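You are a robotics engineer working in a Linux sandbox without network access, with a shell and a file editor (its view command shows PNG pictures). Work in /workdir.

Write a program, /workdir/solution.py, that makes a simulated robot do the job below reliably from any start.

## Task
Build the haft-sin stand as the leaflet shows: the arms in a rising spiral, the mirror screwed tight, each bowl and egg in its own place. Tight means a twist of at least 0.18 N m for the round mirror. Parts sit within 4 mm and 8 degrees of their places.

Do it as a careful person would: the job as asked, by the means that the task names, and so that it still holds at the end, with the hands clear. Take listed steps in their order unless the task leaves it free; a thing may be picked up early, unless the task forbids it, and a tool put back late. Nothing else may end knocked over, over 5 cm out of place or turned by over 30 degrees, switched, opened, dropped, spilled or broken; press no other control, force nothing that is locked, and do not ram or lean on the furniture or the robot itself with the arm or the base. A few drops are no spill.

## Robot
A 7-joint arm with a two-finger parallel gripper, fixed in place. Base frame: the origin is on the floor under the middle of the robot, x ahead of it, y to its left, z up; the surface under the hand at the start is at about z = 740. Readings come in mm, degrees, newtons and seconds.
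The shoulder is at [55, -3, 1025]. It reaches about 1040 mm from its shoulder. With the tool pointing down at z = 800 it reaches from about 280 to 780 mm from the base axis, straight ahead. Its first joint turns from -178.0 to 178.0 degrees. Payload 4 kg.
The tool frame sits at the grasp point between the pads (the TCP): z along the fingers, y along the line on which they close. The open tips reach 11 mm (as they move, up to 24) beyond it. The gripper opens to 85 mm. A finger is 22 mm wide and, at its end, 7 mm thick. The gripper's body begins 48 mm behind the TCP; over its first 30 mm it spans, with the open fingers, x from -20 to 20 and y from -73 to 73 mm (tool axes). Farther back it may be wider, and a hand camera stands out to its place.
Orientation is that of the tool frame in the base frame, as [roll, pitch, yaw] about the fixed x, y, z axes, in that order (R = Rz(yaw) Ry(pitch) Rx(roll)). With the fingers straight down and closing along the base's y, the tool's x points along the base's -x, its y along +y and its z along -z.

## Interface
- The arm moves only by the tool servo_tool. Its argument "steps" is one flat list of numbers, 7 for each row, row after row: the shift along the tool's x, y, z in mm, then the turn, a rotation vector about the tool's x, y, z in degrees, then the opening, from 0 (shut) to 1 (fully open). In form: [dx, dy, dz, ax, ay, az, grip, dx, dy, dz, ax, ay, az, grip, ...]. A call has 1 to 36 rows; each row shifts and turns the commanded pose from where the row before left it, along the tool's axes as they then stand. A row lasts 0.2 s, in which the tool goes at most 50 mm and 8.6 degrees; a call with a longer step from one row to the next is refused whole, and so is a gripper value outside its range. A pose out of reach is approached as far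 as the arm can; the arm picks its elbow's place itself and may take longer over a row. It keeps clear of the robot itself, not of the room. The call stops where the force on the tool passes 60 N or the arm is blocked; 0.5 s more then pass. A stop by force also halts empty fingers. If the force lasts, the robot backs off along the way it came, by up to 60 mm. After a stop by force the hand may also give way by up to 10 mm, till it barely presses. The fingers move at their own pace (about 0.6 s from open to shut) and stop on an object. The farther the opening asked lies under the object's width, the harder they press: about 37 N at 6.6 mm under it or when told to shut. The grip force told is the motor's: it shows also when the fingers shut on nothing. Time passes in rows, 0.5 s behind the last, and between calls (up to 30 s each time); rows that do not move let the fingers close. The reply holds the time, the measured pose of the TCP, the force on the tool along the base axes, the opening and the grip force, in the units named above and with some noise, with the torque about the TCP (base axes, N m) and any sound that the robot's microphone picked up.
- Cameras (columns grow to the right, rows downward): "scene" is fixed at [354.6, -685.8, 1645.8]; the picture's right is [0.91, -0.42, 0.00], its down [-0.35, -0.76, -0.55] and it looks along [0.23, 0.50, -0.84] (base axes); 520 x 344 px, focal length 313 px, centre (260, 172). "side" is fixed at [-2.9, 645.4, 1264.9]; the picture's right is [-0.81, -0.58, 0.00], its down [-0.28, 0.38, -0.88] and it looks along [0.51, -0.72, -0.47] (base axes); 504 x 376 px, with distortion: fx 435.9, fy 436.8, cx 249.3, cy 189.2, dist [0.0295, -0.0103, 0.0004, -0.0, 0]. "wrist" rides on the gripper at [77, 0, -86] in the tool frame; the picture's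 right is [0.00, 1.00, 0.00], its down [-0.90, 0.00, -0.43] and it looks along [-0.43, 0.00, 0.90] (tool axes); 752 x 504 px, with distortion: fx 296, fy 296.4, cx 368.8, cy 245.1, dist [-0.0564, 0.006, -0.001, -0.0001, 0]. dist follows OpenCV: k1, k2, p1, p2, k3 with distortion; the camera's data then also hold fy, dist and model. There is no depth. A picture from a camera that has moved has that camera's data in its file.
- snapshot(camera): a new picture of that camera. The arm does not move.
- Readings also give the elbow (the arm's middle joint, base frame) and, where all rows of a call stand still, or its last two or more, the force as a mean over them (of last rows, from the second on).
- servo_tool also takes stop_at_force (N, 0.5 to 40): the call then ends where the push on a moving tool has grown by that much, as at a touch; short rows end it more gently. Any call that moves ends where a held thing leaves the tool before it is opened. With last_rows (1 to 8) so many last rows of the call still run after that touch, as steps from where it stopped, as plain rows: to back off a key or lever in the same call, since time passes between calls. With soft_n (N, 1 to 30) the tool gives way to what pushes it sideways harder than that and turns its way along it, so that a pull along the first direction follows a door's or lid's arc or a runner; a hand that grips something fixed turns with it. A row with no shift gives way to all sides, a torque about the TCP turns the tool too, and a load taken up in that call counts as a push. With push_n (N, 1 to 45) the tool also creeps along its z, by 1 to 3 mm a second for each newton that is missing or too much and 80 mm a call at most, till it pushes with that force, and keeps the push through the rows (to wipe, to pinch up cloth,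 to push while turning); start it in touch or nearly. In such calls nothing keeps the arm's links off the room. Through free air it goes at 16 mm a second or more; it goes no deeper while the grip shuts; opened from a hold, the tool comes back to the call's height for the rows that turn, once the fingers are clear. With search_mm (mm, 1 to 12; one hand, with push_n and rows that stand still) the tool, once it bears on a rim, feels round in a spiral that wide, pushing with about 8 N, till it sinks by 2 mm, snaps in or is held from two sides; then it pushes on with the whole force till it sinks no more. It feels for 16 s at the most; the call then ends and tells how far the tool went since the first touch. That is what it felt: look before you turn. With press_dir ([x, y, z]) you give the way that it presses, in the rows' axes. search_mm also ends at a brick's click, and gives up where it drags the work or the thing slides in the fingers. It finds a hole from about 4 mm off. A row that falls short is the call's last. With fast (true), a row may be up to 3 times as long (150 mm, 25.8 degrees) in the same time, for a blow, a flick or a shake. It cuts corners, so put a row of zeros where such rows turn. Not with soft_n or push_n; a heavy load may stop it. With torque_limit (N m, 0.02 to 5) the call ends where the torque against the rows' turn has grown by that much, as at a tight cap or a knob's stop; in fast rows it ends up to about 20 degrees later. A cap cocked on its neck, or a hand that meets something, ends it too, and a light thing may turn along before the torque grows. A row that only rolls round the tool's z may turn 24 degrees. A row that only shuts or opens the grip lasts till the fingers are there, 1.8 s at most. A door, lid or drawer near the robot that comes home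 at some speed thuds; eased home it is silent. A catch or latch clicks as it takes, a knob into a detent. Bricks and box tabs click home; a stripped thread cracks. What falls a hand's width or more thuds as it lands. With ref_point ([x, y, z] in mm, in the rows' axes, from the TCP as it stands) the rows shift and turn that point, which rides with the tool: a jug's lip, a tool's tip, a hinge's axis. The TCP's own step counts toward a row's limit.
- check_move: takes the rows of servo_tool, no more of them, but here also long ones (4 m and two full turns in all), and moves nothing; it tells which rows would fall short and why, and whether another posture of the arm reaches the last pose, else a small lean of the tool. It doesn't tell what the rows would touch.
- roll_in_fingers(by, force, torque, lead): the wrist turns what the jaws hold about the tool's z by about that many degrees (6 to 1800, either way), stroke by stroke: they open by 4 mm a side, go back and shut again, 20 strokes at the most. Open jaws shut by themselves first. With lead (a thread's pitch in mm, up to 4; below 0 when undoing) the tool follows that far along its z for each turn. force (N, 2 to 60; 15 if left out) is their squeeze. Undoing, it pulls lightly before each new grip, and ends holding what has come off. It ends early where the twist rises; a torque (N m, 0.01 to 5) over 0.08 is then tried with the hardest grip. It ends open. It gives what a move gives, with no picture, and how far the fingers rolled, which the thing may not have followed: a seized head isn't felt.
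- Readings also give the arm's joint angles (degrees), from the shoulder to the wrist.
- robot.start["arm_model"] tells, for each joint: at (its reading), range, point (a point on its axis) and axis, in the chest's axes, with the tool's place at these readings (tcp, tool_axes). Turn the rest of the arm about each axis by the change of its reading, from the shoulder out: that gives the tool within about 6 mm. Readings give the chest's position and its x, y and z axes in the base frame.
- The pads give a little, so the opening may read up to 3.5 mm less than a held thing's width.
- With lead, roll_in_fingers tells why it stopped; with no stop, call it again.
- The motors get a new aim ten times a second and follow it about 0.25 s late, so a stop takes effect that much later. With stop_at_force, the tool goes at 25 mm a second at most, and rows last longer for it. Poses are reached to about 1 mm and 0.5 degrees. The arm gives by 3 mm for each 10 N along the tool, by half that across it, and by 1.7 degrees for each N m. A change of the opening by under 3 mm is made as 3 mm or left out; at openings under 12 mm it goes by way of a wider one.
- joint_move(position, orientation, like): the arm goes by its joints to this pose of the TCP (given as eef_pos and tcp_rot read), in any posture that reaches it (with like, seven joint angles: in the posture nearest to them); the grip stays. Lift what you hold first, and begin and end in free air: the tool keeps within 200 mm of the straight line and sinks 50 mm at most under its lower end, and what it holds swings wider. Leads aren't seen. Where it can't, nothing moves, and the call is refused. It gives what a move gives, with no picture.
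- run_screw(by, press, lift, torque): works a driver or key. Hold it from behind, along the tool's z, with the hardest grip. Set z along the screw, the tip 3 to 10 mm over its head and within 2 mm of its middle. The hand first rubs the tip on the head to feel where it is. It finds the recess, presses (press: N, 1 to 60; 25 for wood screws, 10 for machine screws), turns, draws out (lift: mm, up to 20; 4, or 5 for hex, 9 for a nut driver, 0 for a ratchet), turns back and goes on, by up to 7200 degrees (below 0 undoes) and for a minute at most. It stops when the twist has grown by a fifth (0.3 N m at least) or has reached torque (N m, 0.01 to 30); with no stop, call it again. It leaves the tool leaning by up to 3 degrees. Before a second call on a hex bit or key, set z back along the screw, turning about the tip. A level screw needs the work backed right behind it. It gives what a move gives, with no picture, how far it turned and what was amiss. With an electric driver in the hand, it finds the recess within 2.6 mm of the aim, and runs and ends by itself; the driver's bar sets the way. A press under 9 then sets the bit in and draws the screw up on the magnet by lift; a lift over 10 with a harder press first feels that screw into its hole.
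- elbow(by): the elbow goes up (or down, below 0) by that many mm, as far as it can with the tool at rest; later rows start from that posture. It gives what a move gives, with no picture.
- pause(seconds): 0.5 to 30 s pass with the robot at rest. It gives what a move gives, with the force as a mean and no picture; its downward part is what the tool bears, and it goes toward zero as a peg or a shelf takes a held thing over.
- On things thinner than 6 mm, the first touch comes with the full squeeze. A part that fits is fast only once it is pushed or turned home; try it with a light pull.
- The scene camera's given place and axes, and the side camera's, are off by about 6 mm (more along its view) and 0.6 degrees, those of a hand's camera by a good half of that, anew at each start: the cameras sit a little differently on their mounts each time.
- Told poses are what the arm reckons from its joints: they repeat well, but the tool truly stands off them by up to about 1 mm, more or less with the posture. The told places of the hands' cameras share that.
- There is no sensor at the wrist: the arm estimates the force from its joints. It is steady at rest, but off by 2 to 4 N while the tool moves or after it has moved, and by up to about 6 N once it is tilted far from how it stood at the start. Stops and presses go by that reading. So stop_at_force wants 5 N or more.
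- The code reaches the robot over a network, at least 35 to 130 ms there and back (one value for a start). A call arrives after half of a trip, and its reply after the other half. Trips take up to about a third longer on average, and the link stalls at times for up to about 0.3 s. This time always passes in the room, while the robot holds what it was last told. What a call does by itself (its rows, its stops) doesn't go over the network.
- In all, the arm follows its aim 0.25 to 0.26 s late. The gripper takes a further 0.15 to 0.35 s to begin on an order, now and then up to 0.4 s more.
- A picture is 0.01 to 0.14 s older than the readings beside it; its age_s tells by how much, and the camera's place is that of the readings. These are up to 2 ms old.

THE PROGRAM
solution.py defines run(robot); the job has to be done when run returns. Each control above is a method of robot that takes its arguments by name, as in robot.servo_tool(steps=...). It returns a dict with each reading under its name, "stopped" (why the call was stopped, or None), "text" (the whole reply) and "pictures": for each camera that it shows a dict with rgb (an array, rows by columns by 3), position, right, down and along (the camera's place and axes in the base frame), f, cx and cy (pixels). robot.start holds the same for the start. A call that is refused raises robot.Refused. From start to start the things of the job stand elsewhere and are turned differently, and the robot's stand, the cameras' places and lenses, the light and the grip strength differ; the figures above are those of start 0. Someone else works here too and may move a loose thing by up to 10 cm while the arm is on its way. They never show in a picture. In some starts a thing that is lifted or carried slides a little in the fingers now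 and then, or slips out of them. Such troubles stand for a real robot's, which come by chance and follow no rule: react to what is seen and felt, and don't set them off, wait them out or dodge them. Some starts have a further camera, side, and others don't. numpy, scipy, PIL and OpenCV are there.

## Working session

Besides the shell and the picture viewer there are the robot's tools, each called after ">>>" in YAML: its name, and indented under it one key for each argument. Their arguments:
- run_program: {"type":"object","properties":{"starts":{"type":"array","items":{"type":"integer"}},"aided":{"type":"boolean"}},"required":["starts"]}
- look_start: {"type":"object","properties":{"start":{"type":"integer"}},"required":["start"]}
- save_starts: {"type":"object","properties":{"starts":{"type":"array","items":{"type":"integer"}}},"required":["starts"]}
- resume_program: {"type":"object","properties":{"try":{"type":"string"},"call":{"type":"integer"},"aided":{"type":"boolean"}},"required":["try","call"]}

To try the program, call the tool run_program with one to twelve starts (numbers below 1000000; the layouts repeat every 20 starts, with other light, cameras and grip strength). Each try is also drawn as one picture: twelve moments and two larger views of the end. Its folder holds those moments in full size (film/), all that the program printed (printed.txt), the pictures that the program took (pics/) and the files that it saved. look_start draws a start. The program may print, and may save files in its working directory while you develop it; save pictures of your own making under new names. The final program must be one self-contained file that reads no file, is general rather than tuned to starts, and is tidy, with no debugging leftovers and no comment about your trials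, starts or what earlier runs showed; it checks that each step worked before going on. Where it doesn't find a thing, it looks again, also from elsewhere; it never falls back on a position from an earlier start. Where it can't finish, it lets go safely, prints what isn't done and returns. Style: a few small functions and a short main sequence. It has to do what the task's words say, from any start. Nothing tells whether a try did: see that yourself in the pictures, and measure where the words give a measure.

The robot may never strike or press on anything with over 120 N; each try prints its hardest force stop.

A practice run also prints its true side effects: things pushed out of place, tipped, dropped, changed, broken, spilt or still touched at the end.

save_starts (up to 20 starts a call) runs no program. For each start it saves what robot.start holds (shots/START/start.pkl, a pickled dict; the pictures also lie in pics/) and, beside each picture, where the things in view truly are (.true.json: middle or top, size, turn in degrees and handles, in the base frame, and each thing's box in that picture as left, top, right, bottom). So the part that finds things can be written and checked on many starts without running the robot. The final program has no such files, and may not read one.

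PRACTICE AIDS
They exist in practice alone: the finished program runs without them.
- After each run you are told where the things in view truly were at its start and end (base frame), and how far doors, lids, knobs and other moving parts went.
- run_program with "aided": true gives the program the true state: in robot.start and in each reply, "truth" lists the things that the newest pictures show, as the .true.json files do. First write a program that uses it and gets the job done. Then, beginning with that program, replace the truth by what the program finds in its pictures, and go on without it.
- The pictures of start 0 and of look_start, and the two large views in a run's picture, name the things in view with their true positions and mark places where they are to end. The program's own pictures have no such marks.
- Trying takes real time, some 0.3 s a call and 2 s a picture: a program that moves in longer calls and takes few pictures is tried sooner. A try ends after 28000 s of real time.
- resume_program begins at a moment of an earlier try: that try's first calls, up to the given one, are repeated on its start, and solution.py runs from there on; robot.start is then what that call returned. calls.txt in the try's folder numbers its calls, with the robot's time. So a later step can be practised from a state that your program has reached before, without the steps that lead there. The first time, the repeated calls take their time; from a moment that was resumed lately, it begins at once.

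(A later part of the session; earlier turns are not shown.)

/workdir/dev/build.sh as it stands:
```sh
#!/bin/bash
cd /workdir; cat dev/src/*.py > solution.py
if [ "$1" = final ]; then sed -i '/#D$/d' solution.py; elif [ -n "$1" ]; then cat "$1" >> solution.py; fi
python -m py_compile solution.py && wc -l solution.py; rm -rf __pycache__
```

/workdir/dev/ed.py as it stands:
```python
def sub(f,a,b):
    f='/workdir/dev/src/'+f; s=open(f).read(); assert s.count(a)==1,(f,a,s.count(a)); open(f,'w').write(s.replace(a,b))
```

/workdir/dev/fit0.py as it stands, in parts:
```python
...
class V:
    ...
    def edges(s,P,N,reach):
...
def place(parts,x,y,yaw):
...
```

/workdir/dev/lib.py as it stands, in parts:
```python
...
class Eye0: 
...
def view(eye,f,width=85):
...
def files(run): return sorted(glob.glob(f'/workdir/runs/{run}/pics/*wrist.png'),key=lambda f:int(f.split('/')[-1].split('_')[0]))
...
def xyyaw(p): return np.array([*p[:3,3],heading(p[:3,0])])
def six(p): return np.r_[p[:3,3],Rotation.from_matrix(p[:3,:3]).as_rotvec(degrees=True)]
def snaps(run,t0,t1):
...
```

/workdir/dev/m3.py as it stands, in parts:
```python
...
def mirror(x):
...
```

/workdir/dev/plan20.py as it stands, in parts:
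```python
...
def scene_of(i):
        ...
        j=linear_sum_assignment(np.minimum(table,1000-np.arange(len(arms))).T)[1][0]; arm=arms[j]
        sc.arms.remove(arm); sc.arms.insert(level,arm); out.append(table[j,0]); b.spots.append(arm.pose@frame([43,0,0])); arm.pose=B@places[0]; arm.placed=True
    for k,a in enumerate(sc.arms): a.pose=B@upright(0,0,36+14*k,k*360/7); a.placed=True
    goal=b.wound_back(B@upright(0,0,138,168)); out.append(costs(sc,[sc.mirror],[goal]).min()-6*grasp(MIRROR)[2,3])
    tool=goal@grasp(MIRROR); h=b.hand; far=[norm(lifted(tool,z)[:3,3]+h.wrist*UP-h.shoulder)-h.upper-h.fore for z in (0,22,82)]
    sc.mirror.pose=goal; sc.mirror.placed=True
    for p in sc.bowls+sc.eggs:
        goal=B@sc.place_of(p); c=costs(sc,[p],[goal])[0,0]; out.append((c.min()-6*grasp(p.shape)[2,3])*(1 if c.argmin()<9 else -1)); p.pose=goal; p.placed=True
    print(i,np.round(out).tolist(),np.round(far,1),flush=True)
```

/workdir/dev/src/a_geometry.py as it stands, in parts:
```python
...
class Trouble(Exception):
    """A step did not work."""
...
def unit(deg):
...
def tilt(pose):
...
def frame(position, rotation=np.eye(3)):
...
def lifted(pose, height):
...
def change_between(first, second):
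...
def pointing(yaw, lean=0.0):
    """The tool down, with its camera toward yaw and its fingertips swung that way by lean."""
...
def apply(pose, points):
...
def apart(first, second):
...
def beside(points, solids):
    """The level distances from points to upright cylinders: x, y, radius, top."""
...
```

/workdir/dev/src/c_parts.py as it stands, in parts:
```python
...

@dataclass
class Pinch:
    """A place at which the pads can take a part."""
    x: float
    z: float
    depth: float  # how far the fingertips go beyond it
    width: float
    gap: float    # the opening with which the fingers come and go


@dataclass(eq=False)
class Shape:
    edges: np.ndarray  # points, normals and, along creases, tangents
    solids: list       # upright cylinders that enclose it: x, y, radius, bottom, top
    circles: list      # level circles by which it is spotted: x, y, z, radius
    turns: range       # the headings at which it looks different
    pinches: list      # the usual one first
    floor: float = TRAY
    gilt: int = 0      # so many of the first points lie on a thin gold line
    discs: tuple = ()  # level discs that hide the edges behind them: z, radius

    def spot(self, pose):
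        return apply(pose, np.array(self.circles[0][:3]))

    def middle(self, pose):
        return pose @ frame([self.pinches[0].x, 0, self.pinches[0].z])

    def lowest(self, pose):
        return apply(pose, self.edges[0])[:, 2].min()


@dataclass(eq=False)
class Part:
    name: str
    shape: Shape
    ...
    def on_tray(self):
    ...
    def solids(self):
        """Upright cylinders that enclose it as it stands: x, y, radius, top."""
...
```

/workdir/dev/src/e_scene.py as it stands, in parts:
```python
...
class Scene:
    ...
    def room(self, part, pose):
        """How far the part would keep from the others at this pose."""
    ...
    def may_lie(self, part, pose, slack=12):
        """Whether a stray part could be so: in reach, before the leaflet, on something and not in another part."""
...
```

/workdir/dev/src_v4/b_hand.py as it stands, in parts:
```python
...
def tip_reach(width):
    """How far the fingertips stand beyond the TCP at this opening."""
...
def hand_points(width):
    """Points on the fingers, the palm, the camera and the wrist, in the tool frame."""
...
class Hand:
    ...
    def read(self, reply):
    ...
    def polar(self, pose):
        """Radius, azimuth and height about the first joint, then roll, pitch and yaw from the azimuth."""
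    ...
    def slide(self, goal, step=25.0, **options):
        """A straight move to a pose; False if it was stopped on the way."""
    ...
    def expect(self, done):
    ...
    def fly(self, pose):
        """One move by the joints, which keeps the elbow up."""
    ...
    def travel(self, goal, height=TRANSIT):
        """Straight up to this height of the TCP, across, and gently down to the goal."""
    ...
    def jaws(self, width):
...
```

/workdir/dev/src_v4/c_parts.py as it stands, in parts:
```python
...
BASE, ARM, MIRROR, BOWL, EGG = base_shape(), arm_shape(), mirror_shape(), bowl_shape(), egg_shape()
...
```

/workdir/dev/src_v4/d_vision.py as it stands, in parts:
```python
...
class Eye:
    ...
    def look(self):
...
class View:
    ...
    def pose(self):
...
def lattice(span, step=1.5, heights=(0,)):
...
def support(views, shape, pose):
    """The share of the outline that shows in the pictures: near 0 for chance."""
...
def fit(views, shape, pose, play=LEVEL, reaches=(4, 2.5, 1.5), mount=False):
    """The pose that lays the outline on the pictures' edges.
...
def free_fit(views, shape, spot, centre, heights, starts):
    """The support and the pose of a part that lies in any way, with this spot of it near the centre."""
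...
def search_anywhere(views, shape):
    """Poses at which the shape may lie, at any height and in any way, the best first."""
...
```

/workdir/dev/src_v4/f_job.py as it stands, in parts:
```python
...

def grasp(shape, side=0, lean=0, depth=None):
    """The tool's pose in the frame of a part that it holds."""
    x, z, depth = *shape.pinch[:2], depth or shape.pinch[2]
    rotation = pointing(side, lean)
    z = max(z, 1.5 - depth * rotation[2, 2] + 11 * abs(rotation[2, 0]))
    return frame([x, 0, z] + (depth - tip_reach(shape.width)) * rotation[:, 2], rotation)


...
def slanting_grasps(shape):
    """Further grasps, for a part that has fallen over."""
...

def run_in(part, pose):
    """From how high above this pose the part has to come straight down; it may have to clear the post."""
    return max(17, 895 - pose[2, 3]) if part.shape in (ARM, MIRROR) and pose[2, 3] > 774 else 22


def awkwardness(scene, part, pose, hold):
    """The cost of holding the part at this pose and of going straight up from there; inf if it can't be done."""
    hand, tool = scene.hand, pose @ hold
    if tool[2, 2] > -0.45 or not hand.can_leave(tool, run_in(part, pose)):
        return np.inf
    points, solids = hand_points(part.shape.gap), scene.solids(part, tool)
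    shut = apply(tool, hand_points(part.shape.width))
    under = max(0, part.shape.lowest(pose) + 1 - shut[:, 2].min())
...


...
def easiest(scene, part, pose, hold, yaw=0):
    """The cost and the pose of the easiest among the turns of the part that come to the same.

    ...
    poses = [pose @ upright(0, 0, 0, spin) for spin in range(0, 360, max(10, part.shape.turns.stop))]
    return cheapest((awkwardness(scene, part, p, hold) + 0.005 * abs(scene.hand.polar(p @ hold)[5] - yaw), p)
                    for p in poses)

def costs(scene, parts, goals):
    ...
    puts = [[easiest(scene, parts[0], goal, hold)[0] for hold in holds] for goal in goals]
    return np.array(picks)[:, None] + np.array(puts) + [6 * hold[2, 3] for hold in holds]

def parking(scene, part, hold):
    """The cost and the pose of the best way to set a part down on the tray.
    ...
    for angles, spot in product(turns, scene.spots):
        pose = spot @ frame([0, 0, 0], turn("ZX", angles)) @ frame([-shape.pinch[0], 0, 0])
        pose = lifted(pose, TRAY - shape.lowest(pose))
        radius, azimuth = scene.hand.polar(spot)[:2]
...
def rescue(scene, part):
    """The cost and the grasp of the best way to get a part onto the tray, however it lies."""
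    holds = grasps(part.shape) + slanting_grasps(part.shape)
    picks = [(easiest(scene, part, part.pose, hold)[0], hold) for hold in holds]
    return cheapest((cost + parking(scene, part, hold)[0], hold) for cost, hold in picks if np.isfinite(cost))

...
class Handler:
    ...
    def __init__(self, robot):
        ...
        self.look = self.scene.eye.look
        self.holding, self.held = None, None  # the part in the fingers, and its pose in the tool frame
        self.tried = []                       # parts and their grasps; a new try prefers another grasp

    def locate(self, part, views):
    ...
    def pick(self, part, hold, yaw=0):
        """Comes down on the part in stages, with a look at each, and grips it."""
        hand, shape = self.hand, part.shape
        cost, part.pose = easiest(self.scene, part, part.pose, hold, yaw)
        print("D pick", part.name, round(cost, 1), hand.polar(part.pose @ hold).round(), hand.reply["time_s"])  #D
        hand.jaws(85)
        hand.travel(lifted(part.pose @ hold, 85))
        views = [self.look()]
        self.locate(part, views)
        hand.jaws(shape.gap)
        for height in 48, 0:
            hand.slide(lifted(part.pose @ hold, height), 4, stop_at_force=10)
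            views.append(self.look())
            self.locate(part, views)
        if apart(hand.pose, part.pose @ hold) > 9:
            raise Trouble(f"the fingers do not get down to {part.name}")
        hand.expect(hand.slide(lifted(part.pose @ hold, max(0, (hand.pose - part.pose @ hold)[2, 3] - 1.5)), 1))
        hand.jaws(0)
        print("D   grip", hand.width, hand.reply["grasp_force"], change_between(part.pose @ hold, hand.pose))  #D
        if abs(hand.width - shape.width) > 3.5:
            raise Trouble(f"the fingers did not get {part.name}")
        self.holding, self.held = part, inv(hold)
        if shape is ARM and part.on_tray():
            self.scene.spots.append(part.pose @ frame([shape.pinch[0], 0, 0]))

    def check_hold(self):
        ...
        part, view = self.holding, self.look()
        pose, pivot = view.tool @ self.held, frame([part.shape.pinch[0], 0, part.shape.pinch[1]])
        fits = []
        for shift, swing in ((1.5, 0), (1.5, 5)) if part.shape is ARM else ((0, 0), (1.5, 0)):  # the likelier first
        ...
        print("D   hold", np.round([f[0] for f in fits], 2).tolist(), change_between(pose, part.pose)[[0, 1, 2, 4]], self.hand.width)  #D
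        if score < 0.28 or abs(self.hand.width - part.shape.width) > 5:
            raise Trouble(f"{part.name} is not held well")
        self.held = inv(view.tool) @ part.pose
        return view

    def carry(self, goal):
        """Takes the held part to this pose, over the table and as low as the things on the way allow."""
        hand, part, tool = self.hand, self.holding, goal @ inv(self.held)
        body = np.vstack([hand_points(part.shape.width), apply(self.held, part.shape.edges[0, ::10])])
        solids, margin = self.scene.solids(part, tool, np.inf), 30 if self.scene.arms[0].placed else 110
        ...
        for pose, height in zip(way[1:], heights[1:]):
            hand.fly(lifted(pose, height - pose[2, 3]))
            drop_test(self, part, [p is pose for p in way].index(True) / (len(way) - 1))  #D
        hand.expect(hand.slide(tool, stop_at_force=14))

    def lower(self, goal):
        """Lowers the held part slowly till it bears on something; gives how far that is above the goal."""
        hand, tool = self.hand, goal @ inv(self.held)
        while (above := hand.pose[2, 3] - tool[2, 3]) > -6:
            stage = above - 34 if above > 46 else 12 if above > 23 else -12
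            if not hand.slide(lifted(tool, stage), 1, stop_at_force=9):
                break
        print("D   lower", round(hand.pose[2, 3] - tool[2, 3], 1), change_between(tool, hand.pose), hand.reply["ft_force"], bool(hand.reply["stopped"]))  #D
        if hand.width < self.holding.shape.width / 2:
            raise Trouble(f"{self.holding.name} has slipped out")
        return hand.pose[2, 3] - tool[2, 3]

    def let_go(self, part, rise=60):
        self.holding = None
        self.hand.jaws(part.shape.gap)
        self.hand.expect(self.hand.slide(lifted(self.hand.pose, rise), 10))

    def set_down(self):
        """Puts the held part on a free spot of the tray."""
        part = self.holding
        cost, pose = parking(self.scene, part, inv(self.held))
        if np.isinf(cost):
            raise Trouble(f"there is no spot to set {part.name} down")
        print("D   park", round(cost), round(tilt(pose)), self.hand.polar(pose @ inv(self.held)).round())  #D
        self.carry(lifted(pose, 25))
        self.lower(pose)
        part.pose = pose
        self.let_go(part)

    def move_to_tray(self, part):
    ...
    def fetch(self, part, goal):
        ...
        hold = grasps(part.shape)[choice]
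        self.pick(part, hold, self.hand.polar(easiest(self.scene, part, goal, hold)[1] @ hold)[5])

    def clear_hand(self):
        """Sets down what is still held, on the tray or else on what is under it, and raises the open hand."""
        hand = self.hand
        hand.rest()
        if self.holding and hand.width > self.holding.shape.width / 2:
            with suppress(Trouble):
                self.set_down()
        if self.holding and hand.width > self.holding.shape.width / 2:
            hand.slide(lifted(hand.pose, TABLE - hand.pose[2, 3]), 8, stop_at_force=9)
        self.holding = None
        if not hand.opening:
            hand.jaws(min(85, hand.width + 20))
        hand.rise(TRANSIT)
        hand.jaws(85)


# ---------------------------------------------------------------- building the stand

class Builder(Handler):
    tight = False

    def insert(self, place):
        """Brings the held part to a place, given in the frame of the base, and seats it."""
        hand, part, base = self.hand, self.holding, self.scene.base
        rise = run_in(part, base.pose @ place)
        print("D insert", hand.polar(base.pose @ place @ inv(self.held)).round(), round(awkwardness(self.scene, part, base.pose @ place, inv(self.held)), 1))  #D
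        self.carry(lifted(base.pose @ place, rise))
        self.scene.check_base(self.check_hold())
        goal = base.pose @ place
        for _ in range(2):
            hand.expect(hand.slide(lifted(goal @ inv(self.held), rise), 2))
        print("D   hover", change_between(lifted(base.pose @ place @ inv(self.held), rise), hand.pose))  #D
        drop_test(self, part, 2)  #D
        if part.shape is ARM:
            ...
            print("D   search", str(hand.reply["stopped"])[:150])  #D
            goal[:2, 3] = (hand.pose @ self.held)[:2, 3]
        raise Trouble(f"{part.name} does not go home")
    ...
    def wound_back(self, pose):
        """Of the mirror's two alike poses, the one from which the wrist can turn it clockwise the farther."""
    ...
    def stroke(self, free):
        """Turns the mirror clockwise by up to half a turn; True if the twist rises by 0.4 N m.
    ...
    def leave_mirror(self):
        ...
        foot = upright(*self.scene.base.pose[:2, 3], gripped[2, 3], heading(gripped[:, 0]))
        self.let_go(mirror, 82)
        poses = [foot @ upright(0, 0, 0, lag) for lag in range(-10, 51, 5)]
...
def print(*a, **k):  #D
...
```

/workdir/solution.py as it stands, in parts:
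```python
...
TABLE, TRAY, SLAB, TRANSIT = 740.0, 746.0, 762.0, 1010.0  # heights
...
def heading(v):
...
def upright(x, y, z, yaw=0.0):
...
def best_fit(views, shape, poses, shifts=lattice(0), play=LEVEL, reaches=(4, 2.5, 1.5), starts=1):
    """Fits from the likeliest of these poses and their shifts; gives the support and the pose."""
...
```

```bash
cd /workdir/dev; python - <<'E'
from ed import sub
F='f_job.py'
s=open('src/f_job.py').read()
a=s.index('def grasp(shape, side=0'); b=s.index('def run_in(')
s=s[:a]+'''@dataclass
class Grasp:
    tool: np.ndarray  # the tool's pose in the frame of the part
    width: float
    gap: float


def grasp(pinch, side=0, lean=0, depth=None):
    """The grasp with the hand's camera toward this side of the part, and its fingers swung that way by lean."""
    rotation, depth = pointing(side, lean), depth or pinch.depth
    z = max(pinch.z, 1.5 - depth * rotation[2, 2] + 11 * abs(rotation[2, 0]))
    tcp = [pinch.x, 0, z] + (depth - tip_reach(pinch.width)) * rotation[:, 2]
    return Grasp(frame(tcp, rotation), pinch.width, pinch.gap)


def grasps(shape):
    """The grasps with which a part can be put in its place."""
    pinch = shape.pinches[0]
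    if shape is ARM:
        return [grasp(pinch, side, lean) for side in (0, 180) for lean in range(-40, 41, 5)]
    if shape is MIRROR:
        return [grasp(pinch)]
    return [grasp(pinch, 0, lean, depth) for depth in (None, 6) for lean in range(-24, 25, 6)]


def spare_grasps(shape):
    """Further grasps, for a part that has fallen over or lies in a tight corner."""
    if shape is ARM:
        return [grasp(*way) for way in product(shape.pinches[1:], range(0, 360, 20), range(-40, 41, 20))]
    leans = range(50 if shape is MIRROR else 0, 180, 10)
    return [grasp(pinch, 90, sign * lean, 5) for pinch, lean, sign in product(shape.pinches, leans, (-1, 1))]


'''+s[b:]
open('src/f_job.py','w').write(s)
sub(F,'hand, tool = scene.hand, pose @ hold\n','hand, tool = scene.hand, pose @ hold.tool\n')
sub(F,'hand_points(part.shape.gap), scene.solids(part, tool)','hand_points(hold.gap), scene.solids(part, tool)')
sub(F,'shut = apply(tool, hand_points(part.shape.width))','shut = apply(tool, hand_points(hold.width))')
sub(F,'abs(scene.hand.polar(p @ hold)[5] - yaw), p)\n','abs(scene.hand.polar(p @ hold.tool)[5] - yaw), p)\n')
sub(F,'[6 * hold[2, 3] for hold in holds]','[6 * hold.tool[2, 3] for hold in holds]')
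sub(F,'frame([-shape.pinch[0], 0, 0])\n        pose = lifted','frame([-shape.pinches[0].x, 0, 0])\n        pose = lifted')
sub(F,'''    holds = grasps(part.shape) + slanting_grasps(part.shape)
    picks = [(easiest(scene, part, part.pose, hold)[0], hold) for hold in holds]
''','''    picks = [(easiest(scene, part, part.pose, hold)[0] + extra, hold)
             for kind, extra in ((grasps, 0), (spare_grasps, 10)) for hold in kind(part.shape)]
''')
sub(F,'''        self.holding, self.held = None, None  # the part in the fingers, and its pose in the tool frame
''','''        self.holding, self.hold = None, None  # the part in the fingers, and the grasp as last measured
''')
sub(F,'''        hand, shape = self.hand, part.shape
        cost, part.pose = easiest(self.scene, part, part.pose, hold, yaw)
        print("D pick", part.name, round(cost, 1), hand.polar(part.pose @ hold).round(), hand.reply["time_s"])  #D
        hand.jaws(85)
        hand.travel(lifted(part.pose @ hold, 85))
        views = [self.look()]
        self.locate(part, views)
        hand.jaws(shape.gap)
        for height in 48, 0:
            hand.slide(lifted(part.pose @ hold, height), 4, stop_at_force=10)
            views.append(self.look())
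            self.locate(part, views)
        if apart(hand.pose, part.pose @ hold) > 9:
            raise Trouble(f"the fingers do not get down to {part.name}")
        hand.expect(hand.slide(lifted(part.pose @ hold, max(0, (hand.pose - part.pose @ hold)[2, 3] - 1.5)), 1))
        hand.jaws(0)
        print("D   grip", hand.width, hand.reply["grasp_force"], change_between(part.pose @ hold, hand.pose))  #D
        if abs(hand.width - shape.width) > 3.5:
            raise Trouble(f"the fingers did not get {part.name}")
        self.holding, self.held = part, inv(hold)
        if shape is ARM and part.on_tray():
            self.scene.spots.append(part.pose @ frame([shape.pinch[0], 0, 0]))
''','''        hand = self.hand
        part.pose = easiest(self.scene, part, part.pose, hold, yaw)[1]
        print("D pick", part.name, round(awkwardness(self.scene, part, part.pose, hold), 1), hold.width, hand.polar(part.pose @ hold.tool).round(), hand.reply["time_s"])  #D
        hand.jaws(85)
        hand.travel(lifted(part.pose @ hold.tool, 85))
        views = [self.look()]
        self.locate(part, views)
        hand.jaws(hold.gap)
        for height in 48, 0:
            hand.slide(lifted(part.pose @ hold.tool, height), 4, stop_at_force=10)
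            views.append(self.look())
            self.locate(part, views)
        tool = part.pose @ hold.tool
        if apart(hand.pose, tool) > 9:
            raise Trouble(f"the fingers do not get down to {part.name}")
        hand.expect(hand.slide(lifted(tool, max(0, hand.pose[2, 3] - tool[2, 3] - 1.5)), 1))
        self.grip(part, hold)
        print("D   grip", hand.width, hand.reply["grasp_force"], change_between(tool, hand.pose))  #D
        if part.shape is ARM and part.on_tray():
            self.scene.spots.append(ARM.middle(part.pose))

    def grip(self, part, hold):
        self.hand.jaws(0)
        if abs(self.hand.width - hold.width) > 3.5:
            raise Trouble(f"the fingers did not get {part.name}")
        self.holding, self.hold = part, hold

    def check_grip(self):
        if abs(self.hand.width - self.hold.width) > 5:
            raise Trouble(f"{self.holding.name} has slipped")
''')
sub(F,'''        pose, pivot = view.tool @ self.held, frame([part.shape.pinch[0], 0, part.shape.pinch[1]])
''','''        pose, pivot = view.tool @ inv(self.hold.tool), part.shape.middle(np.eye(4))
        self.check_grip()
''')
sub(F,'''        if score < 0.28 or abs(self.hand.width - part.shape.width) > 5:
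            raise Trouble(f"{part.name} is not held well")
        self.held = inv(view.tool) @ part.pose
''','''        if score < 0.28:
            raise Trouble(f"{part.name} is not held well")
        self.hold = replace(self.hold, tool=inv(part.pose) @ view.tool)
''')
sub(F,'''self.holding, goal @ inv(self.held)
        body = np.vstack([hand_points(part.shape.width), apply(self.held, part.shape.edges[0, ::10])])''',
'''self.holding, goal @ self.hold.tool
        body = np.vstack([hand_points(self.hold.width), apply(inv(self.hold.tool), part.shape.edges[0, ::10])])''')
sub(F,'''            hand.fly(lifted(pose, height - pose[2, 3]))
''','''            self.check_grip()
            hand.fly(lifted(pose, height - pose[2, 3]))
''')
sub(F,'''    def lower(self, goal):
        """Lowers the held part slowly till it bears on something; gives how far that is above the goal."""
        hand, tool = self.hand, goal @ inv(self.held)
        while (above := hand.pose[2, 3] - tool[2, 3]) > -6:
            stage = above - 34 if above > 46 else 12 if above > 23 else -12
''','''    def lower(self, goal, beyond=6):
        """Lowers the held part slowly till it bears on something; gives how far that is above the goal."""
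        hand, tool = self.hand, goal @ self.hold.tool
        while (above := hand.pose[2, 3] - tool[2, 3]) > -beyond:
            stage = above - 34 if above > 46 else 12 if above > 23 else min(above, 0) - 12
''')
sub(F,'''        if hand.width < self.holding.shape.width / 2:
            raise Trouble(f"{self.holding.name} has slipped out")
''','''        self.check_grip()
''')
sub(F,'''    def let_go(self, part, rise=60):
        self.holding = None
        self.hand.jaws(part.shape.gap)
''','''    def let_go(self, rise=60):
        self.holding = None
        self.hand.jaws(self.hold.gap)
''')
sub(F,'parking(self.scene, part, inv(self.held))','parking(self.scene, part, self.hold)')
sub(F,'self.hand.polar(pose @ inv(self.held)).round())  #D','self.hand.polar(pose @ self.hold.tool).round())  #D')
sub(F,'''        self.lower(pose)
        part.pose = pose
        self.let_go(part)
''','''        self.lower(pose, 50)
        part.pose = pose
        self.let_go()
''')
sub(F,'[1] @ hold)[5])','[1] @ hold.tool)[5])')
sub(F,'''        if self.holding and hand.width > self.holding.shape.width / 2:
            with suppress(Trouble):
                self.set_down()
        if self.holding and hand.width > self.holding.shape.width / 2:
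''','''        if self.holding and hand.width > 3:
            if abs(hand.width - self.hold.width) > 5:  # caught at another place, so it may hang this much lower
                self.hold = Grasp(lifted(self.hold.tool, 45), hand.width, min(85, hand.width + 20))
            with suppress(Trouble):
                self.set_down()
        if self.holding and hand.width > 3:
''')
s=open('src/f_job.py').read()
s=s.replace('@ inv(self.held)','@ self.hold.tool').replace('place, inv(self.held))','place, self.hold)').replace('self.let_go(part)','self.let_go()').replace('self.let_go(mirror, 82)','self.let_go(82)').replace('pose @ self.held','pose @ inv(self.hold.tool)')
open('src/f_job.py','w').write(s)
E
grep -n "held\b\|grasp(MIRROR)\|MIRROR\.\(gap\|width\)" src/f_job.py | cut -c1-200; sed -n '/def wound_back/,/def build/p' src/f_job.py
```

```text
173:            raise Trouble(f"{part.name} is not held well")
178:        """Takes the held part to this pose, over the table and as low as the things on the way allow."""
198:        """Lowers the held part slowly till it bears on something; gives how far that is above the goal."""
214:        """Puts the held part on a free spot of the tray."""
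252:        """Sets down what is still held, on the tray or else on what is under it, and raises the open hand."""
275:        """Brings the held part to a place, given in the frame of the base, and seats it."""
327:        yaw = self.hand.polar(pose @ grasp(MIRROR))[5]
366:        hand, tool = self.hand, self.wound_back(self.scene.mirror.pose) @ grasp(MIRROR)
368:        hand.jaws(MIRROR.gap)
371:        if abs(hand.width - MIRROR.width) > 3.5:
373:        self.held = inv(grasp(MIRROR))
443:    pickle.dump(dict(parts=[(p.pose, p.placed) for p in [sc.base, *sc.arms, *sc.parts[7:]]], mount=sc.eye.mount, spots=sc.spots, tight=b.tight, held=b.held, opening=b.hand.opening, holding=b.holdi
449:    sc.eye.mount, sc.eye.calibrated, sc.spots, b.tight, b.held, b.hand.opening = st["mount"], True, st["spots"], st["tight"], st["held"], st["opening"]  #D
    def wound_back(self, pose):
        """Of the mirror's two alike poses, the one from which the wrist can turn it clockwise the farther."""
        yaw = self.hand.polar(pose @ grasp(MIRROR))[5]
        return pose if -15 < yaw <= 165 else pose @ upright(0, 0, 0, 180)

    def stroke(self, free):
        """Turns the mirror clockwise by up to half a turn; True if the twist rises by 0.4 N m.

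        free collects the twist that is read while it still turns freely.
        """
        hand, left, step = self.hand, min(180, self.hand.polar(self.hand.pose)[5] + 165), 30
        while left > 1:
            step = min(step, left)
            hand.expect(hand.servo([[0, 0, 0, 0, 0, step / 4]] * 4, push_n=4))
            left -= step
            twist = hand.twist(3)
            if len(free) > 8 and twist > np.median(free) + 0.15:
                twist = hand.twist(10)
            rise = twist - np.median(free) if len(free) > 8 else 0
            print("D %.2f" % twist, end=" ")  #D
            if rise > 0.4:
                return True
            step = 8 if rise > 0.15 else 30
            free.append(twist)
        return False

    def leave_mirror(self):
        """Lets go, rises clear of the disc, and looks by how much the mirror has lagged behind the fingers."""
        mirror, gripped = self.scene.mirror, self.hand.pose @ inv(self.hold.tool)
        foot = upright(*self.scene.base.pose[:2, 3], gripped[2, 3], heading(gripped[:, 0]))
        self.let_go(82)
        poses = [foot @ upright(0, 0, 0, lag) for lag in range(-10, 51, 5)]
        score, pose = best_fit([self.look()], MIRROR, poses, play=(1, 1, 1, 0, 0, 10))
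        lag = change_between(foot, pose)[5]
        mirror.pose, mirror.placed = foot @ upright(0, 0, 0, lag), score > 0.3
        print("D   mirror", round(score, 2), pose[:3, 3] - foot[:3, 3], "z, lag, facing", np.array([foot[2, 3], lag, (heading(pose[:, 0]) - heading(self.scene.base.pose[:, 0])) % 180 - 90]))  #D
        if not mirror.placed:
            raise Trouble("the mirror is not on the post")
        return lag

    def regrip_mirror(self):
        hand, tool = self.hand, self.wound_back(self.scene.mirror.pose) @ grasp(MIRROR)
        hand.travel(lifted(tool, 82), tool[2, 3] + 82)
        hand.jaws(MIRROR.gap)
        hand.expect(hand.slide(tool, 4, stop_at_force=10))
        hand.jaws(0)
        if abs(hand.width - MIRROR.width) > 3.5:
            raise Trouble("the fingers did not get the mirror")
        self.held = inv(grasp(MIRROR))

    def add_mirror(self):
        """Sets the mirror on the stud and screws it down.

        It counts as tight on two signs in a row: the twist has risen, or the fingers have slipped round it.
        """
        mirror, base, free, signs = self.scene.mirror, self.scene.base, [], 0
        for _ in range(16):
            if mirror.placed:
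                self.regrip_mirror()
            else:
                goal = self.wound_back(base.pose @ upright(0, 0, 138, 168))  # so that it ends facing the front
                self.fetch(mirror, goal)
                self.insert(inv(base.pose) @ goal)
            new = self.stroke(free) + int(self.leave_mirror() > 15)
            signs = signs + new if new else 0
            if signs > 1:
                self.tight = True
                return
        raise Trouble("the mirror does not get tight")

    def build(self):
```

```bash
cd /workdir/dev; python - <<'E'
from ed import sub
F='f_job.py'
sub(F,'''        self.grip(part, hold)
''','''        self.grip(part, hold)
        self.holding = part
''')
sub(F,'''        self.holding, self.hold = part, hold
''','''        self.hold = hold
''')
sub(F,'''class Builder(Handler):
    tight = False
''','''class Builder(Handler):
    """Puts the parts together."""

    def __init__(self, robot):
        super().__init__(robot)
        self.tight = False
        self.twists = []  # as read while the mirror is turned; it turns freely for most of them
''')
sub(F,'pose @ grasp(MIRROR))[5]','pose @ grasps(MIRROR)[0].tool)[5]')
sub(F,'''    def stroke(self, free):
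        """Turns the mirror clockwise by up to half a turn; True if the twist rises by 0.4 N m.

        free collects the twist that is read while it still turns freely.
        """
        hand, left, step = self.hand, min(180, self.hand.polar(self.hand.pose)[5] + 165), 30
''','''    def stroke(self):
        """Turns the mirror clockwise by up to half a turn; True if the twist rises by 0.4 N m."""
        hand, free = self.hand, self.twists
        left, step = min(180, hand.polar(hand.pose)[5] + 165), 30
''')
sub(F,'''        mirror, gripped = self.scene.mirror, self.hand.pose @ inv(self.hold.tool)
        foot = upright(*self.scene.base.pose[:2, 3], gripped[2, 3], heading(gripped[:, 0]))
        self.let_go(82)
        poses = [foot @ upright(0, 0, 0, lag) for lag in range(-10, 51, 5)]
        score, pose = best_fit([self.look()], MIRROR, poses, play=(1, 1, 1, 0, 0, 10))
        lag = change_between(foot, pose)[5]
        mirror.pose, mirror.placed = foot @ upright(0, 0, 0, lag), score > 0.3
        print("D   mirror", round(score, 2), pose[:3, 3] - foot[:3, 3], "z, lag, facing", np.array([foot[2, 3], lag, (heading(pose[:, 0]) - heading(self.scene.base.pose[:, 0])) % 180 - 90]))  #D
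''','''        mirror, gripped = self.scene.mirror, self.hand.pose @ inv(self.hold.tool)
        foot = upright(*self.scene.base.pose[:2, 3], TABLE + 135.5, heading(gripped[:, 0]))
        self.let_go(82)
        poses = [foot @ upright(0, 0, 0, lag) for lag in range(-10, 51, 5)]
        score, pose = best_fit([self.look()], MIRROR, poses, play=(1, 1, 1, 0, 0, 10))
        _, _, rise, _, _, lag = change_between(foot, pose)
        mirror.pose, mirror.placed = foot @ upright(0, 0, np.clip(rise, -2, 2), lag), score > 0.3
        print("D   mirror", round(score, 2), pose[:3, 3] - foot[:3, 3], "z, lag, facing", np.array([gripped[2, 3], lag, (heading(pose[:, 0]) - heading(self.scene.base.pose[:, 0])) % 180 - 90]))  #D
''')
sub(F,'''        hand, tool = self.hand, self.wound_back(self.scene.mirror.pose) @ grasp(MIRROR)
        hand.travel(lifted(tool, 82), tool[2, 3] + 82)
        hand.jaws(MIRROR.gap)
        hand.expect(hand.slide(tool, 4, stop_at_force=10))
        hand.jaws(0)
        if abs(hand.width - MIRROR.width) > 3.5:
            raise Trouble("the fingers did not get the mirror")
        self.held = inv(grasp(MIRROR))
''','''        hand, mirror, hold = self.hand, self.scene.mirror, grasps(MIRROR)[0]
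        tool = self.wound_back(mirror.pose) @ hold.tool
        hand.travel(lifted(tool, 82), tool[2, 3] + 82)
        hand.jaws(hold.gap)
        hand.expect(hand.slide(tool, 4, stop_at_force=10))
        self.grip(mirror, hold)
''')
sub(F,'mirror, base, free, signs = self.scene.mirror, self.scene.base, [], 0','mirror, base, signs = self.scene.mirror, self.scene.base, 0')
sub(F,'self.stroke(free)','self.stroke()')
sub(F,'tight=b.tight, held=b.held,','tight=b.tight, twists=b.twists, hold=b.hold and (b.hold.tool, b.hold.width, b.hold.gap),')
sub(F,'b.tight, b.held, b.hand.opening = st["mount"], True, st["spots"], st["tight"], st["held"], st["opening"]  #D','b.tight, b.hold, b.hand.opening, b.twists = st["mount"], True, st["spots"], st["tight"], st.get("hold") and Grasp(*st["hold"]), st["opening"], st.get("twists", [])  #D')
E
cd ..; dev/build.sh; grep -n "self.held\|shape.width\|shape.gap\|\.pinch\b" solution.py; grep -v "#D$" solution.py | awk 'length>120'; sed -n '/^class Handler/,/^class Builder/p' dev/src/f_job.py | grep -v "#D$"
```

```text
1388 solution.py
class Handler:
    """Picks parts up, carries them and sets them down."""

    def __init__(self, robot):
        self.hand = Hand(robot)
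        self.scene = Scene(self.hand)
        self.look = self.scene.eye.look
        self.holding, self.hold = None, None  # the part in the fingers, and the grasp as last measured
        self.tried = []                       # parts and their grasps; a new try prefers another grasp

    def locate(self, part, views):
        score, pose = best_fit(views, part.shape, [part.pose], lattice(6 / len(views)))
        part.pose = pose if support(views[-1:], part.shape, pose) > 0.33 else None
        if part.pose is None:
            raise Trouble(f"{part.name} is not where it was")

    def pick(self, part, hold, yaw=0):
        """Comes down on the part in stages, with a look at each, and grips it."""
        hand = self.hand
        part.pose = easiest(self.scene, part, part.pose, hold, yaw)[1]
        hand.jaws(85)
        hand.travel(lifted(part.pose @ hold.tool, 85))
        views = [self.look()]
        self.locate(part, views)
        hand.jaws(hold.gap)
        for height in 48, 0:
            hand.slide(lifted(part.pose @ hold.tool, height), 4, stop_at_force=10)
            views.append(self.look())
            self.locate(part, views)
        tool = part.pose @ hold.tool
        if apart(hand.pose, tool) > 9:
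            raise Trouble(f"the fingers do not get down to {part.name}")
        hand.expect(hand.slide(lifted(tool, max(0, hand.pose[2, 3] - tool[2, 3] - 1.5)), 1))
        self.grip(part, hold)
        self.holding = part
        if part.shape is ARM and part.on_tray():
            self.scene.spots.append(ARM.middle(part.pose))

    def grip(self, part, hold):
        self.hand.jaws(0)
        if abs(self.hand.width - hold.width) > 3.5:
            raise Trouble(f"the fingers did not get {part.name}")
        self.hold = hold

    def check_grip(self):
        if abs(self.hand.width - self.hold.width) > 5:
            raise Trouble(f"{self.holding.name} has slipped")

    def check_hold(self):
        """Measures how the upright part lies in the fingers, and gives the picture."""
        part, view = self.holding, self.look()
        pose, pivot = view.tool @ inv(self.hold.tool), part.shape.middle(np.eye(4))
        self.check_grip()
        fits = []
        for shift, swing in ((1.5, 0), (1.5, 5)) if part.shape is ARM else ((0, 0), (1.5, 0)):  # the likelier first
            slips = [pose @ pivot @ nudge([0, 0, z, 0, 5 * k, 0]) @ inv(pivot)
                     for z in np.arange(-14, 3, 1.5) for k in range(-swing, swing + 1)]
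            play = shift, 0.5, 1.5, 0, swing, 0
            fits.append(best_fit([view], part.shape, slips, lattice(2 * shift), play, starts=4))
        score, part.pose = fits[int(fits[1][0] > fits[0][0] + 0.05)]
        if score < 0.28:
            raise Trouble(f"{part.name} is not held well")
        self.hold = replace(self.hold, tool=inv(part.pose) @ view.tool)
        return view

    def carry(self, goal):
        """Takes the held part to this pose, over the table and as low as the things on the way allow."""
        hand, part, tool = self.hand, self.holding, goal @ self.hold.tool
        body = np.vstack([hand_points(self.hold.width), apply(inv(self.hold.tool), part.shape.edges[0, ::10])])
        solids, margin = self.scene.solids(part, tool, np.inf), 30 if self.scene.arms[0].placed else 110
        first, last = hand.polar(hand.pose), hand.polar(tool)
        bend = first + (last - first) * (0.3 if first[0] < last[0] else 0.7)
        bend = [min(bend[0], 660), bend[1], min(first[2], last[2])]
        way = hand.route([first, np.r_[bend, first[3:]], np.r_[bend, last[3:]], last], [50, 5, np.inf, 20, 25, 40])
        for _ in range(2):
            way = [lifted(pose, headroom(apply(hand.eased(pose), body), solids, margin)) for pose in way]
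        heights = [max(pose[2, 3] for pose in way[max(0, k - 1):k + 2]) for k in range(len(way))]
        hand.rise(heights[0])
        for pose, height in zip(way[1:], heights[1:]):
            self.check_grip()
            hand.fly(lifted(pose, height - pose[2, 3]))
        hand.expect(hand.slide(tool, stop_at_force=14))

    def lower(self, goal, beyond=6):
        """Lowers the held part slowly till it bears on something; gives how far that is above the goal."""
        hand, tool = self.hand, goal @ self.hold.tool
        while (above := hand.pose[2, 3] - tool[2, 3]) > -beyond:
            stage = above - 34 if above > 46 else 12 if above > 23 else min(above, 0) - 12
            if not hand.slide(lifted(tool, stage), 1, stop_at_force=9):
                break
        self.check_grip()
        return hand.pose[2, 3] - tool[2, 3]

    def let_go(self, rise=60):
        self.holding = None
        self.hand.jaws(self.hold.gap)
        self.hand.expect(self.hand.slide(lifted(self.hand.pose, rise), 10))

    def set_down(self):
        """Puts the held part on a free spot of the tray."""
        part = self.holding
        cost, pose = parking(self.scene, part, self.hold)
        if np.isinf(cost):
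            raise Trouble(f"there is no spot to set {part.name} down")
        self.carry(lifted(pose, 25))
        self.lower(pose, 50)
        part.pose = pose
        self.let_go()

    def move_to_tray(self, part):
        """Takes a part that has fallen, or lies too far off, to a handier spot; or first one that hems it in."""
        near = [p for p in self.scene.known(self.scene.base) if not p.placed and apart(p.pose, part.pose) < 100]
        for mover in sorted(near, key=lambda p: apart(p.pose, part.pose)):
            cost, hold = rescue(self.scene, mover)
            if np.isfinite(cost):
                self.pick(mover, hold)
                self.set_down()
                return
        raise Trouble(f"there is no way to grasp {part.name}")

    def fetch(self, part, goal):
        """Picks the part up in a grasp that suits the goal; if there is none, it is first set down nearer."""
        if part.pose is None:
            raise Trouble(f"{part.name} is not to be seen")
        options = costs(self.scene, [part], [goal])[0, 0]
        if np.isinf(options.min()):
            self.move_to_tray(part)
            options = costs(self.scene, [part], [goal])[0, 0]
        if np.isinf(options.min()):
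            raise Trouble(f"there is no way to put {part.name} in its place")
        choice = np.argmin([cost + 8 * self.tried.count((part, k)) for k, cost in enumerate(options)])
        self.tried.append((part, choice))
        hold = grasps(part.shape)[choice]
        self.pick(part, hold, self.hand.polar(easiest(self.scene, part, goal, hold)[1] @ hold.tool)[5])

    def clear_hand(self):
        """Sets down what is still held, on the tray or else on what is under it, and raises the open hand."""
        hand = self.hand
        hand.rest()
        if self.holding and hand.width > 3:
            if abs(hand.width - self.hold.width) > 5:  # caught at another place, so it may hang this much lower
                self.hold = Grasp(lifted(self.hold.tool, 45), hand.width, min(85, hand.width + 20))
            with suppress(Trouble):
                self.set_down()
        if self.holding and hand.width > 3:
            hand.slide(lifted(hand.pose, TABLE - hand.pose[2, 3]), 8, stop_at_force=9)
        self.holding = None
        if not hand.opening:
            hand.jaws(min(85, hand.width + 20))
        hand.rise(TRANSIT)
        hand.jaws(85)


# ---------------------------------------------------------------- building the stand

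class Builder(Handler):
```

```bash
cd /workdir/dev; sed -i 's/b.spots.append(arm.pose@frame(\[43,0,0\]))/sc.spots.append(arm.pose@frame([43,0,0]))/; s/grasp(MIRROR)\[2,3\]/grasps(MIRROR)[0].tool[2,3]/; s/goal@grasp(MIRROR)/goal@grasps(MIRROR)[0].tool/; s/6\*grasp(p.shape)\[2,3\]/6*grasp(p.shape.pinches[0]).tool[2,3]/' plan20.py
cat > w32.py <<'E'
from plan20 import *
b=scene_of(2); sc=b.scene; B=sc.base.pose
for a in sc.arms[:2]: sc.spots.append(ARM.middle(a.pose))
sc.arms[0].pose=B@upright(0,0,36,0); sc.arms[0].placed=True
a=sc.arms[1]
a.pose=upright(*(np.array([365,538])-44.2*unit(18)[:2]),762,18)
t=time.time(); c,h=rescue(sc,a); print(c,h and (h.width,b.hand.polar(a.pose@h.tool)),time.time()-t)
# many places on the slab
rng=np.random.default_rng(0); bad=0;n=0
for k in range(40):
    p=B@upright(rng.uniform(-50,150),rng.uniform(-85,85),22,rng.uniform(0,360))@frame([-43,0,0])
    if (beside(Part('',ARM,p).solids(),sc.base.solids())-Part('',ARM,p).solids()[:,2:3]).min()<0 or sc.room(a,p)<-14: continue
    a.pose=p; n+=1
    cs=[(easiest(sc,a,p,h)[0],h.width) for h in grasps(ARM)+spare_grasps(ARM)]
    print(xyyaw(inv(B)@ARM.middle(p)).round(), round(sc.room(a,p)), {w:round(min(c for c,x in cs if x==w),1) for w in (10,47,34)},flush=True)
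E
cat > w33.py <<'E'
from plan20 import *
run='043_start84'
b=scene_of(4); sc=b.scene; eye=Eye0()
near=[view(eye,f) for f in files(run)[13:20]]
B0=fit(near,BASE,sc.base.pose,reaches=(8,6,4,2.5,1.5,1.5),mount=True); print(xyyaw(B0),[round(support([v],BASE,B0),2) for v in near],six(eye.mount))
for a in sc.arms: sc.spots.append(ARM.middle(a.pose))
B=upright(*(np.array([564,-75])+50*unit(-3)[:2]),740,-183)
vs=[view(eye,f) for f in snaps(run,1030,1070)]
s,B=best_fit(vs,BASE,[B],lattice(4.5)); print(s,xyyaw(B)); sc.base.pose=B
for k,a in enumerate(sc.arms): a.pose=B@upright(0,0,36+14*k,k*360/7); a.placed=True
sv=[view(eye,f) for f in snaps(run,905,1030)]
top=sc.arms[6]; print(best_fit(vs,ARM,[top.pose],play=(1,1,0,0,0,4),reaches=(8,4,2.5,1.5))[0])
s,p=free_fit(vs,ARM,ARM.circles[0],ARM.spot(top.pose),range(-18,19,6),6); print('arm',s,six(inv(top.pose)@p),tilt(p)); top.pose=p; top.placed=False; print(sc.may_lie(top,p))
r=search_anywhere(sv+vs,MIRROR)[:4]
for s,p in r: print('mirror',round(s,2),MIRROR.spot(p),tilt(p),sc.may_lie(sc.mirror,p))
sc.mirror.pose=r[0][1]
for part in top,sc.mirror:
    cs=[(easiest(sc,part,part.pose,h)[0],h.width) for h in grasps(part.shape)+spare_grasps(part.shape)]
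    print({w:round(min(c for c,x in cs if x==w),1) for w in set(x for _,x in cs)})
    c,h=rescue(sc,part); print(c,h and (h.width,b.hand.polar(part.pose@h.tool)))
pickle.dump(dict(parts=[(B,False)]+[(B@upright(0,0,36+14*k,k*360/7),True) for k in range(7)]+[(p.pose,False) for p in sc.parts[7:]],mount=eye.mount,spots=sc.spots,tight=False,opening=85,holding=None,B0=B0,mirror=r[0][1]),open('s84.pkl','wb'))
E
export OMP_NUM_THREADS=1; (timeout 500 python w32.py > /tmp/a.txt 2>&1 & timeout 500 python w33.py > /tmp/b.txt 2>&1; wait); cat /tmp/a.txt /tmp/b.txt
```

```text
16.449007759957595 (34, array([586.59,  63.37, 787.47, 180.  ,   0.  ,  94.63])) 0.8299248218536377
[ 77. -39.  31.  15.] -3 {10: np.float64(inf), 47: np.float64(0.6), 34: np.float64(4.5)}
[137.  54.  31.   1.] 14 {10: np.float64(inf), 47: np.float64(0.6), 34: np.float64(3.8)}
[121. -79.  31. -97.] 18 {10: np.float64(inf), 47: np.float64(0.6), 34: np.float64(0.6)}
[ -15.   62.   31. -165.] 26 {10: np.float64(inf), 47: np.float64(0.7), 34: np.float64(0.8)}
[ -25.   29.   31. -127.] 1 {10: np.float64(inf), 47: np.float64(16.4), 34: np.float64(2.7)}
[ 146.   32.   31. -126.] -6 {10: np.float64(inf), 47: np.float64(0.7), 34: np.float64(0.6)}
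[ 88. -19.  31.  49.] -14 {10: np.float64(inf), 47: np.float64(0.8), 34: np.float64(4.0)}
[ 47.  66.  31. -24.] 4 {10: np.float64(inf), 47: np.float64(5.6), 34: np.float64(2.2)}
[ 128.  -46.   31. -136.] 29 {10: np.float64(inf), 47: np.float64(0.6), 34: np.float64(0.6)}
[-2. 64. 31. 21.] 23 {10: np.float64(inf), 47: np.float64(0.8), 34: np.float64(0.8)}
[ 17. -59.  31. 162.] 4 {10: np.float64(inf), 47: np.float64(18.0), 34: np.float64(0.6)}
[109. -46.  31.  19.] 21 {10: np.float64(inf), 47: np.float64(0.6), 34: np.float64(3.5)}
[ 31. -51.  31.  33.] -12 {10: np.float64(inf), 47: np.float64(inf), 34: np.float64(2.7)}
[-10.  75.  31. 131.] 6 {10: np.float64(inf), 47: np.float64(0.7), 34: np.float64(11.2)}
[ 38.  77.  31. 180.] 30 {10: np.float64(inf), 47: np.float64(2.6), 34: np.float64(0.6)}
[140.  -7.  31. -87.] 26 {10: np.float64(inf), 47: np.float64(0.5), 34: np.float64(0.7)}
[ 49.   5.  31. -77.] -9 {10: np.float64(inf), 47: np.float64(inf), 34: np.float64(4.4)}
[136. -65.  31. -98.] 24 {10: np.float64(inf), 47: np.float64(0.6), 34: np.float64(0.6)}
[135.  80.  31.   5.] 36 {10: np.float64(inf), 47: np.float64(0.6), 34: np.float64(0.7)}
[123.  82.  31. -15.] 50 {10: np.float64(inf), 47: np.float64(0.6), 34: np.float64(0.7)}
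[-20.  80.  31. -40.] 9 {10: np.float64(inf), 47: np.float64(6.6), 34: np.float64(1.0)}
[114.  -3.  31.  84.] 4 {10: np.float64(inf), 47: np.float64(0.8), 34: np.float64(1.0)}
[110.  72.  31.  96.] 3 {10: np.float64(inf), 47: np.float64(0.6), 34: np.float64(3.3)}
[ -42.   39.   31. -139.] 25 {10: np.float64(inf), 47: np.float64(3.1), 34: np.float64(1.4)}
[-37.  58.  31.  24.] 26 {10: np.float64(inf), 47: np.float64(1.9), 34: np.float64(0.8)}
[608.54 -98.75 740.   170.79] [np.float64(0.86), np.float64(0.9), np.float64(0.89), np.float64(0.9), np.float64(0.9), np.float64(0.9), np.float64(0.88)] [-2.46 -0.21 -0.77 -0.07 -0.15 -0.52]
0.6614141293126863 [615.04 -77.66 740.   177.7 ]
0.19931427348274772
arm 0.6580829991076433 [ 0.98  0.05  9.85  0.48 29.71 -0.42] 29.71134896807788
True
mirror 0.64 [ 626.89 -186.08  768.6 ] 119.06298566701834 True
mirror 0.63 [ 336.37 -447.56  787.03] 5.889474580947446 False
mirror 0.58 [ 341.46 -320.9   789.32] 41.10593489875393 False
mirror 0.56 [ 332.95 -510.26  786.76] 2.540994268586687 False
{10: np.float64(17.3), 34: np.float64(5.4), 47: np.float64(6.2)}
23.8366721275272 (34, array([554.2 ,  -7.25, 896.53, 179.65,  -9.71, -46.94]))
{28: np.float64(inf), 54: np.float64(8.7)}
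228.1492502410034 (54, array([613.25, -20.77, 766.85, 167.08,  -9.62, 123.77]))
```

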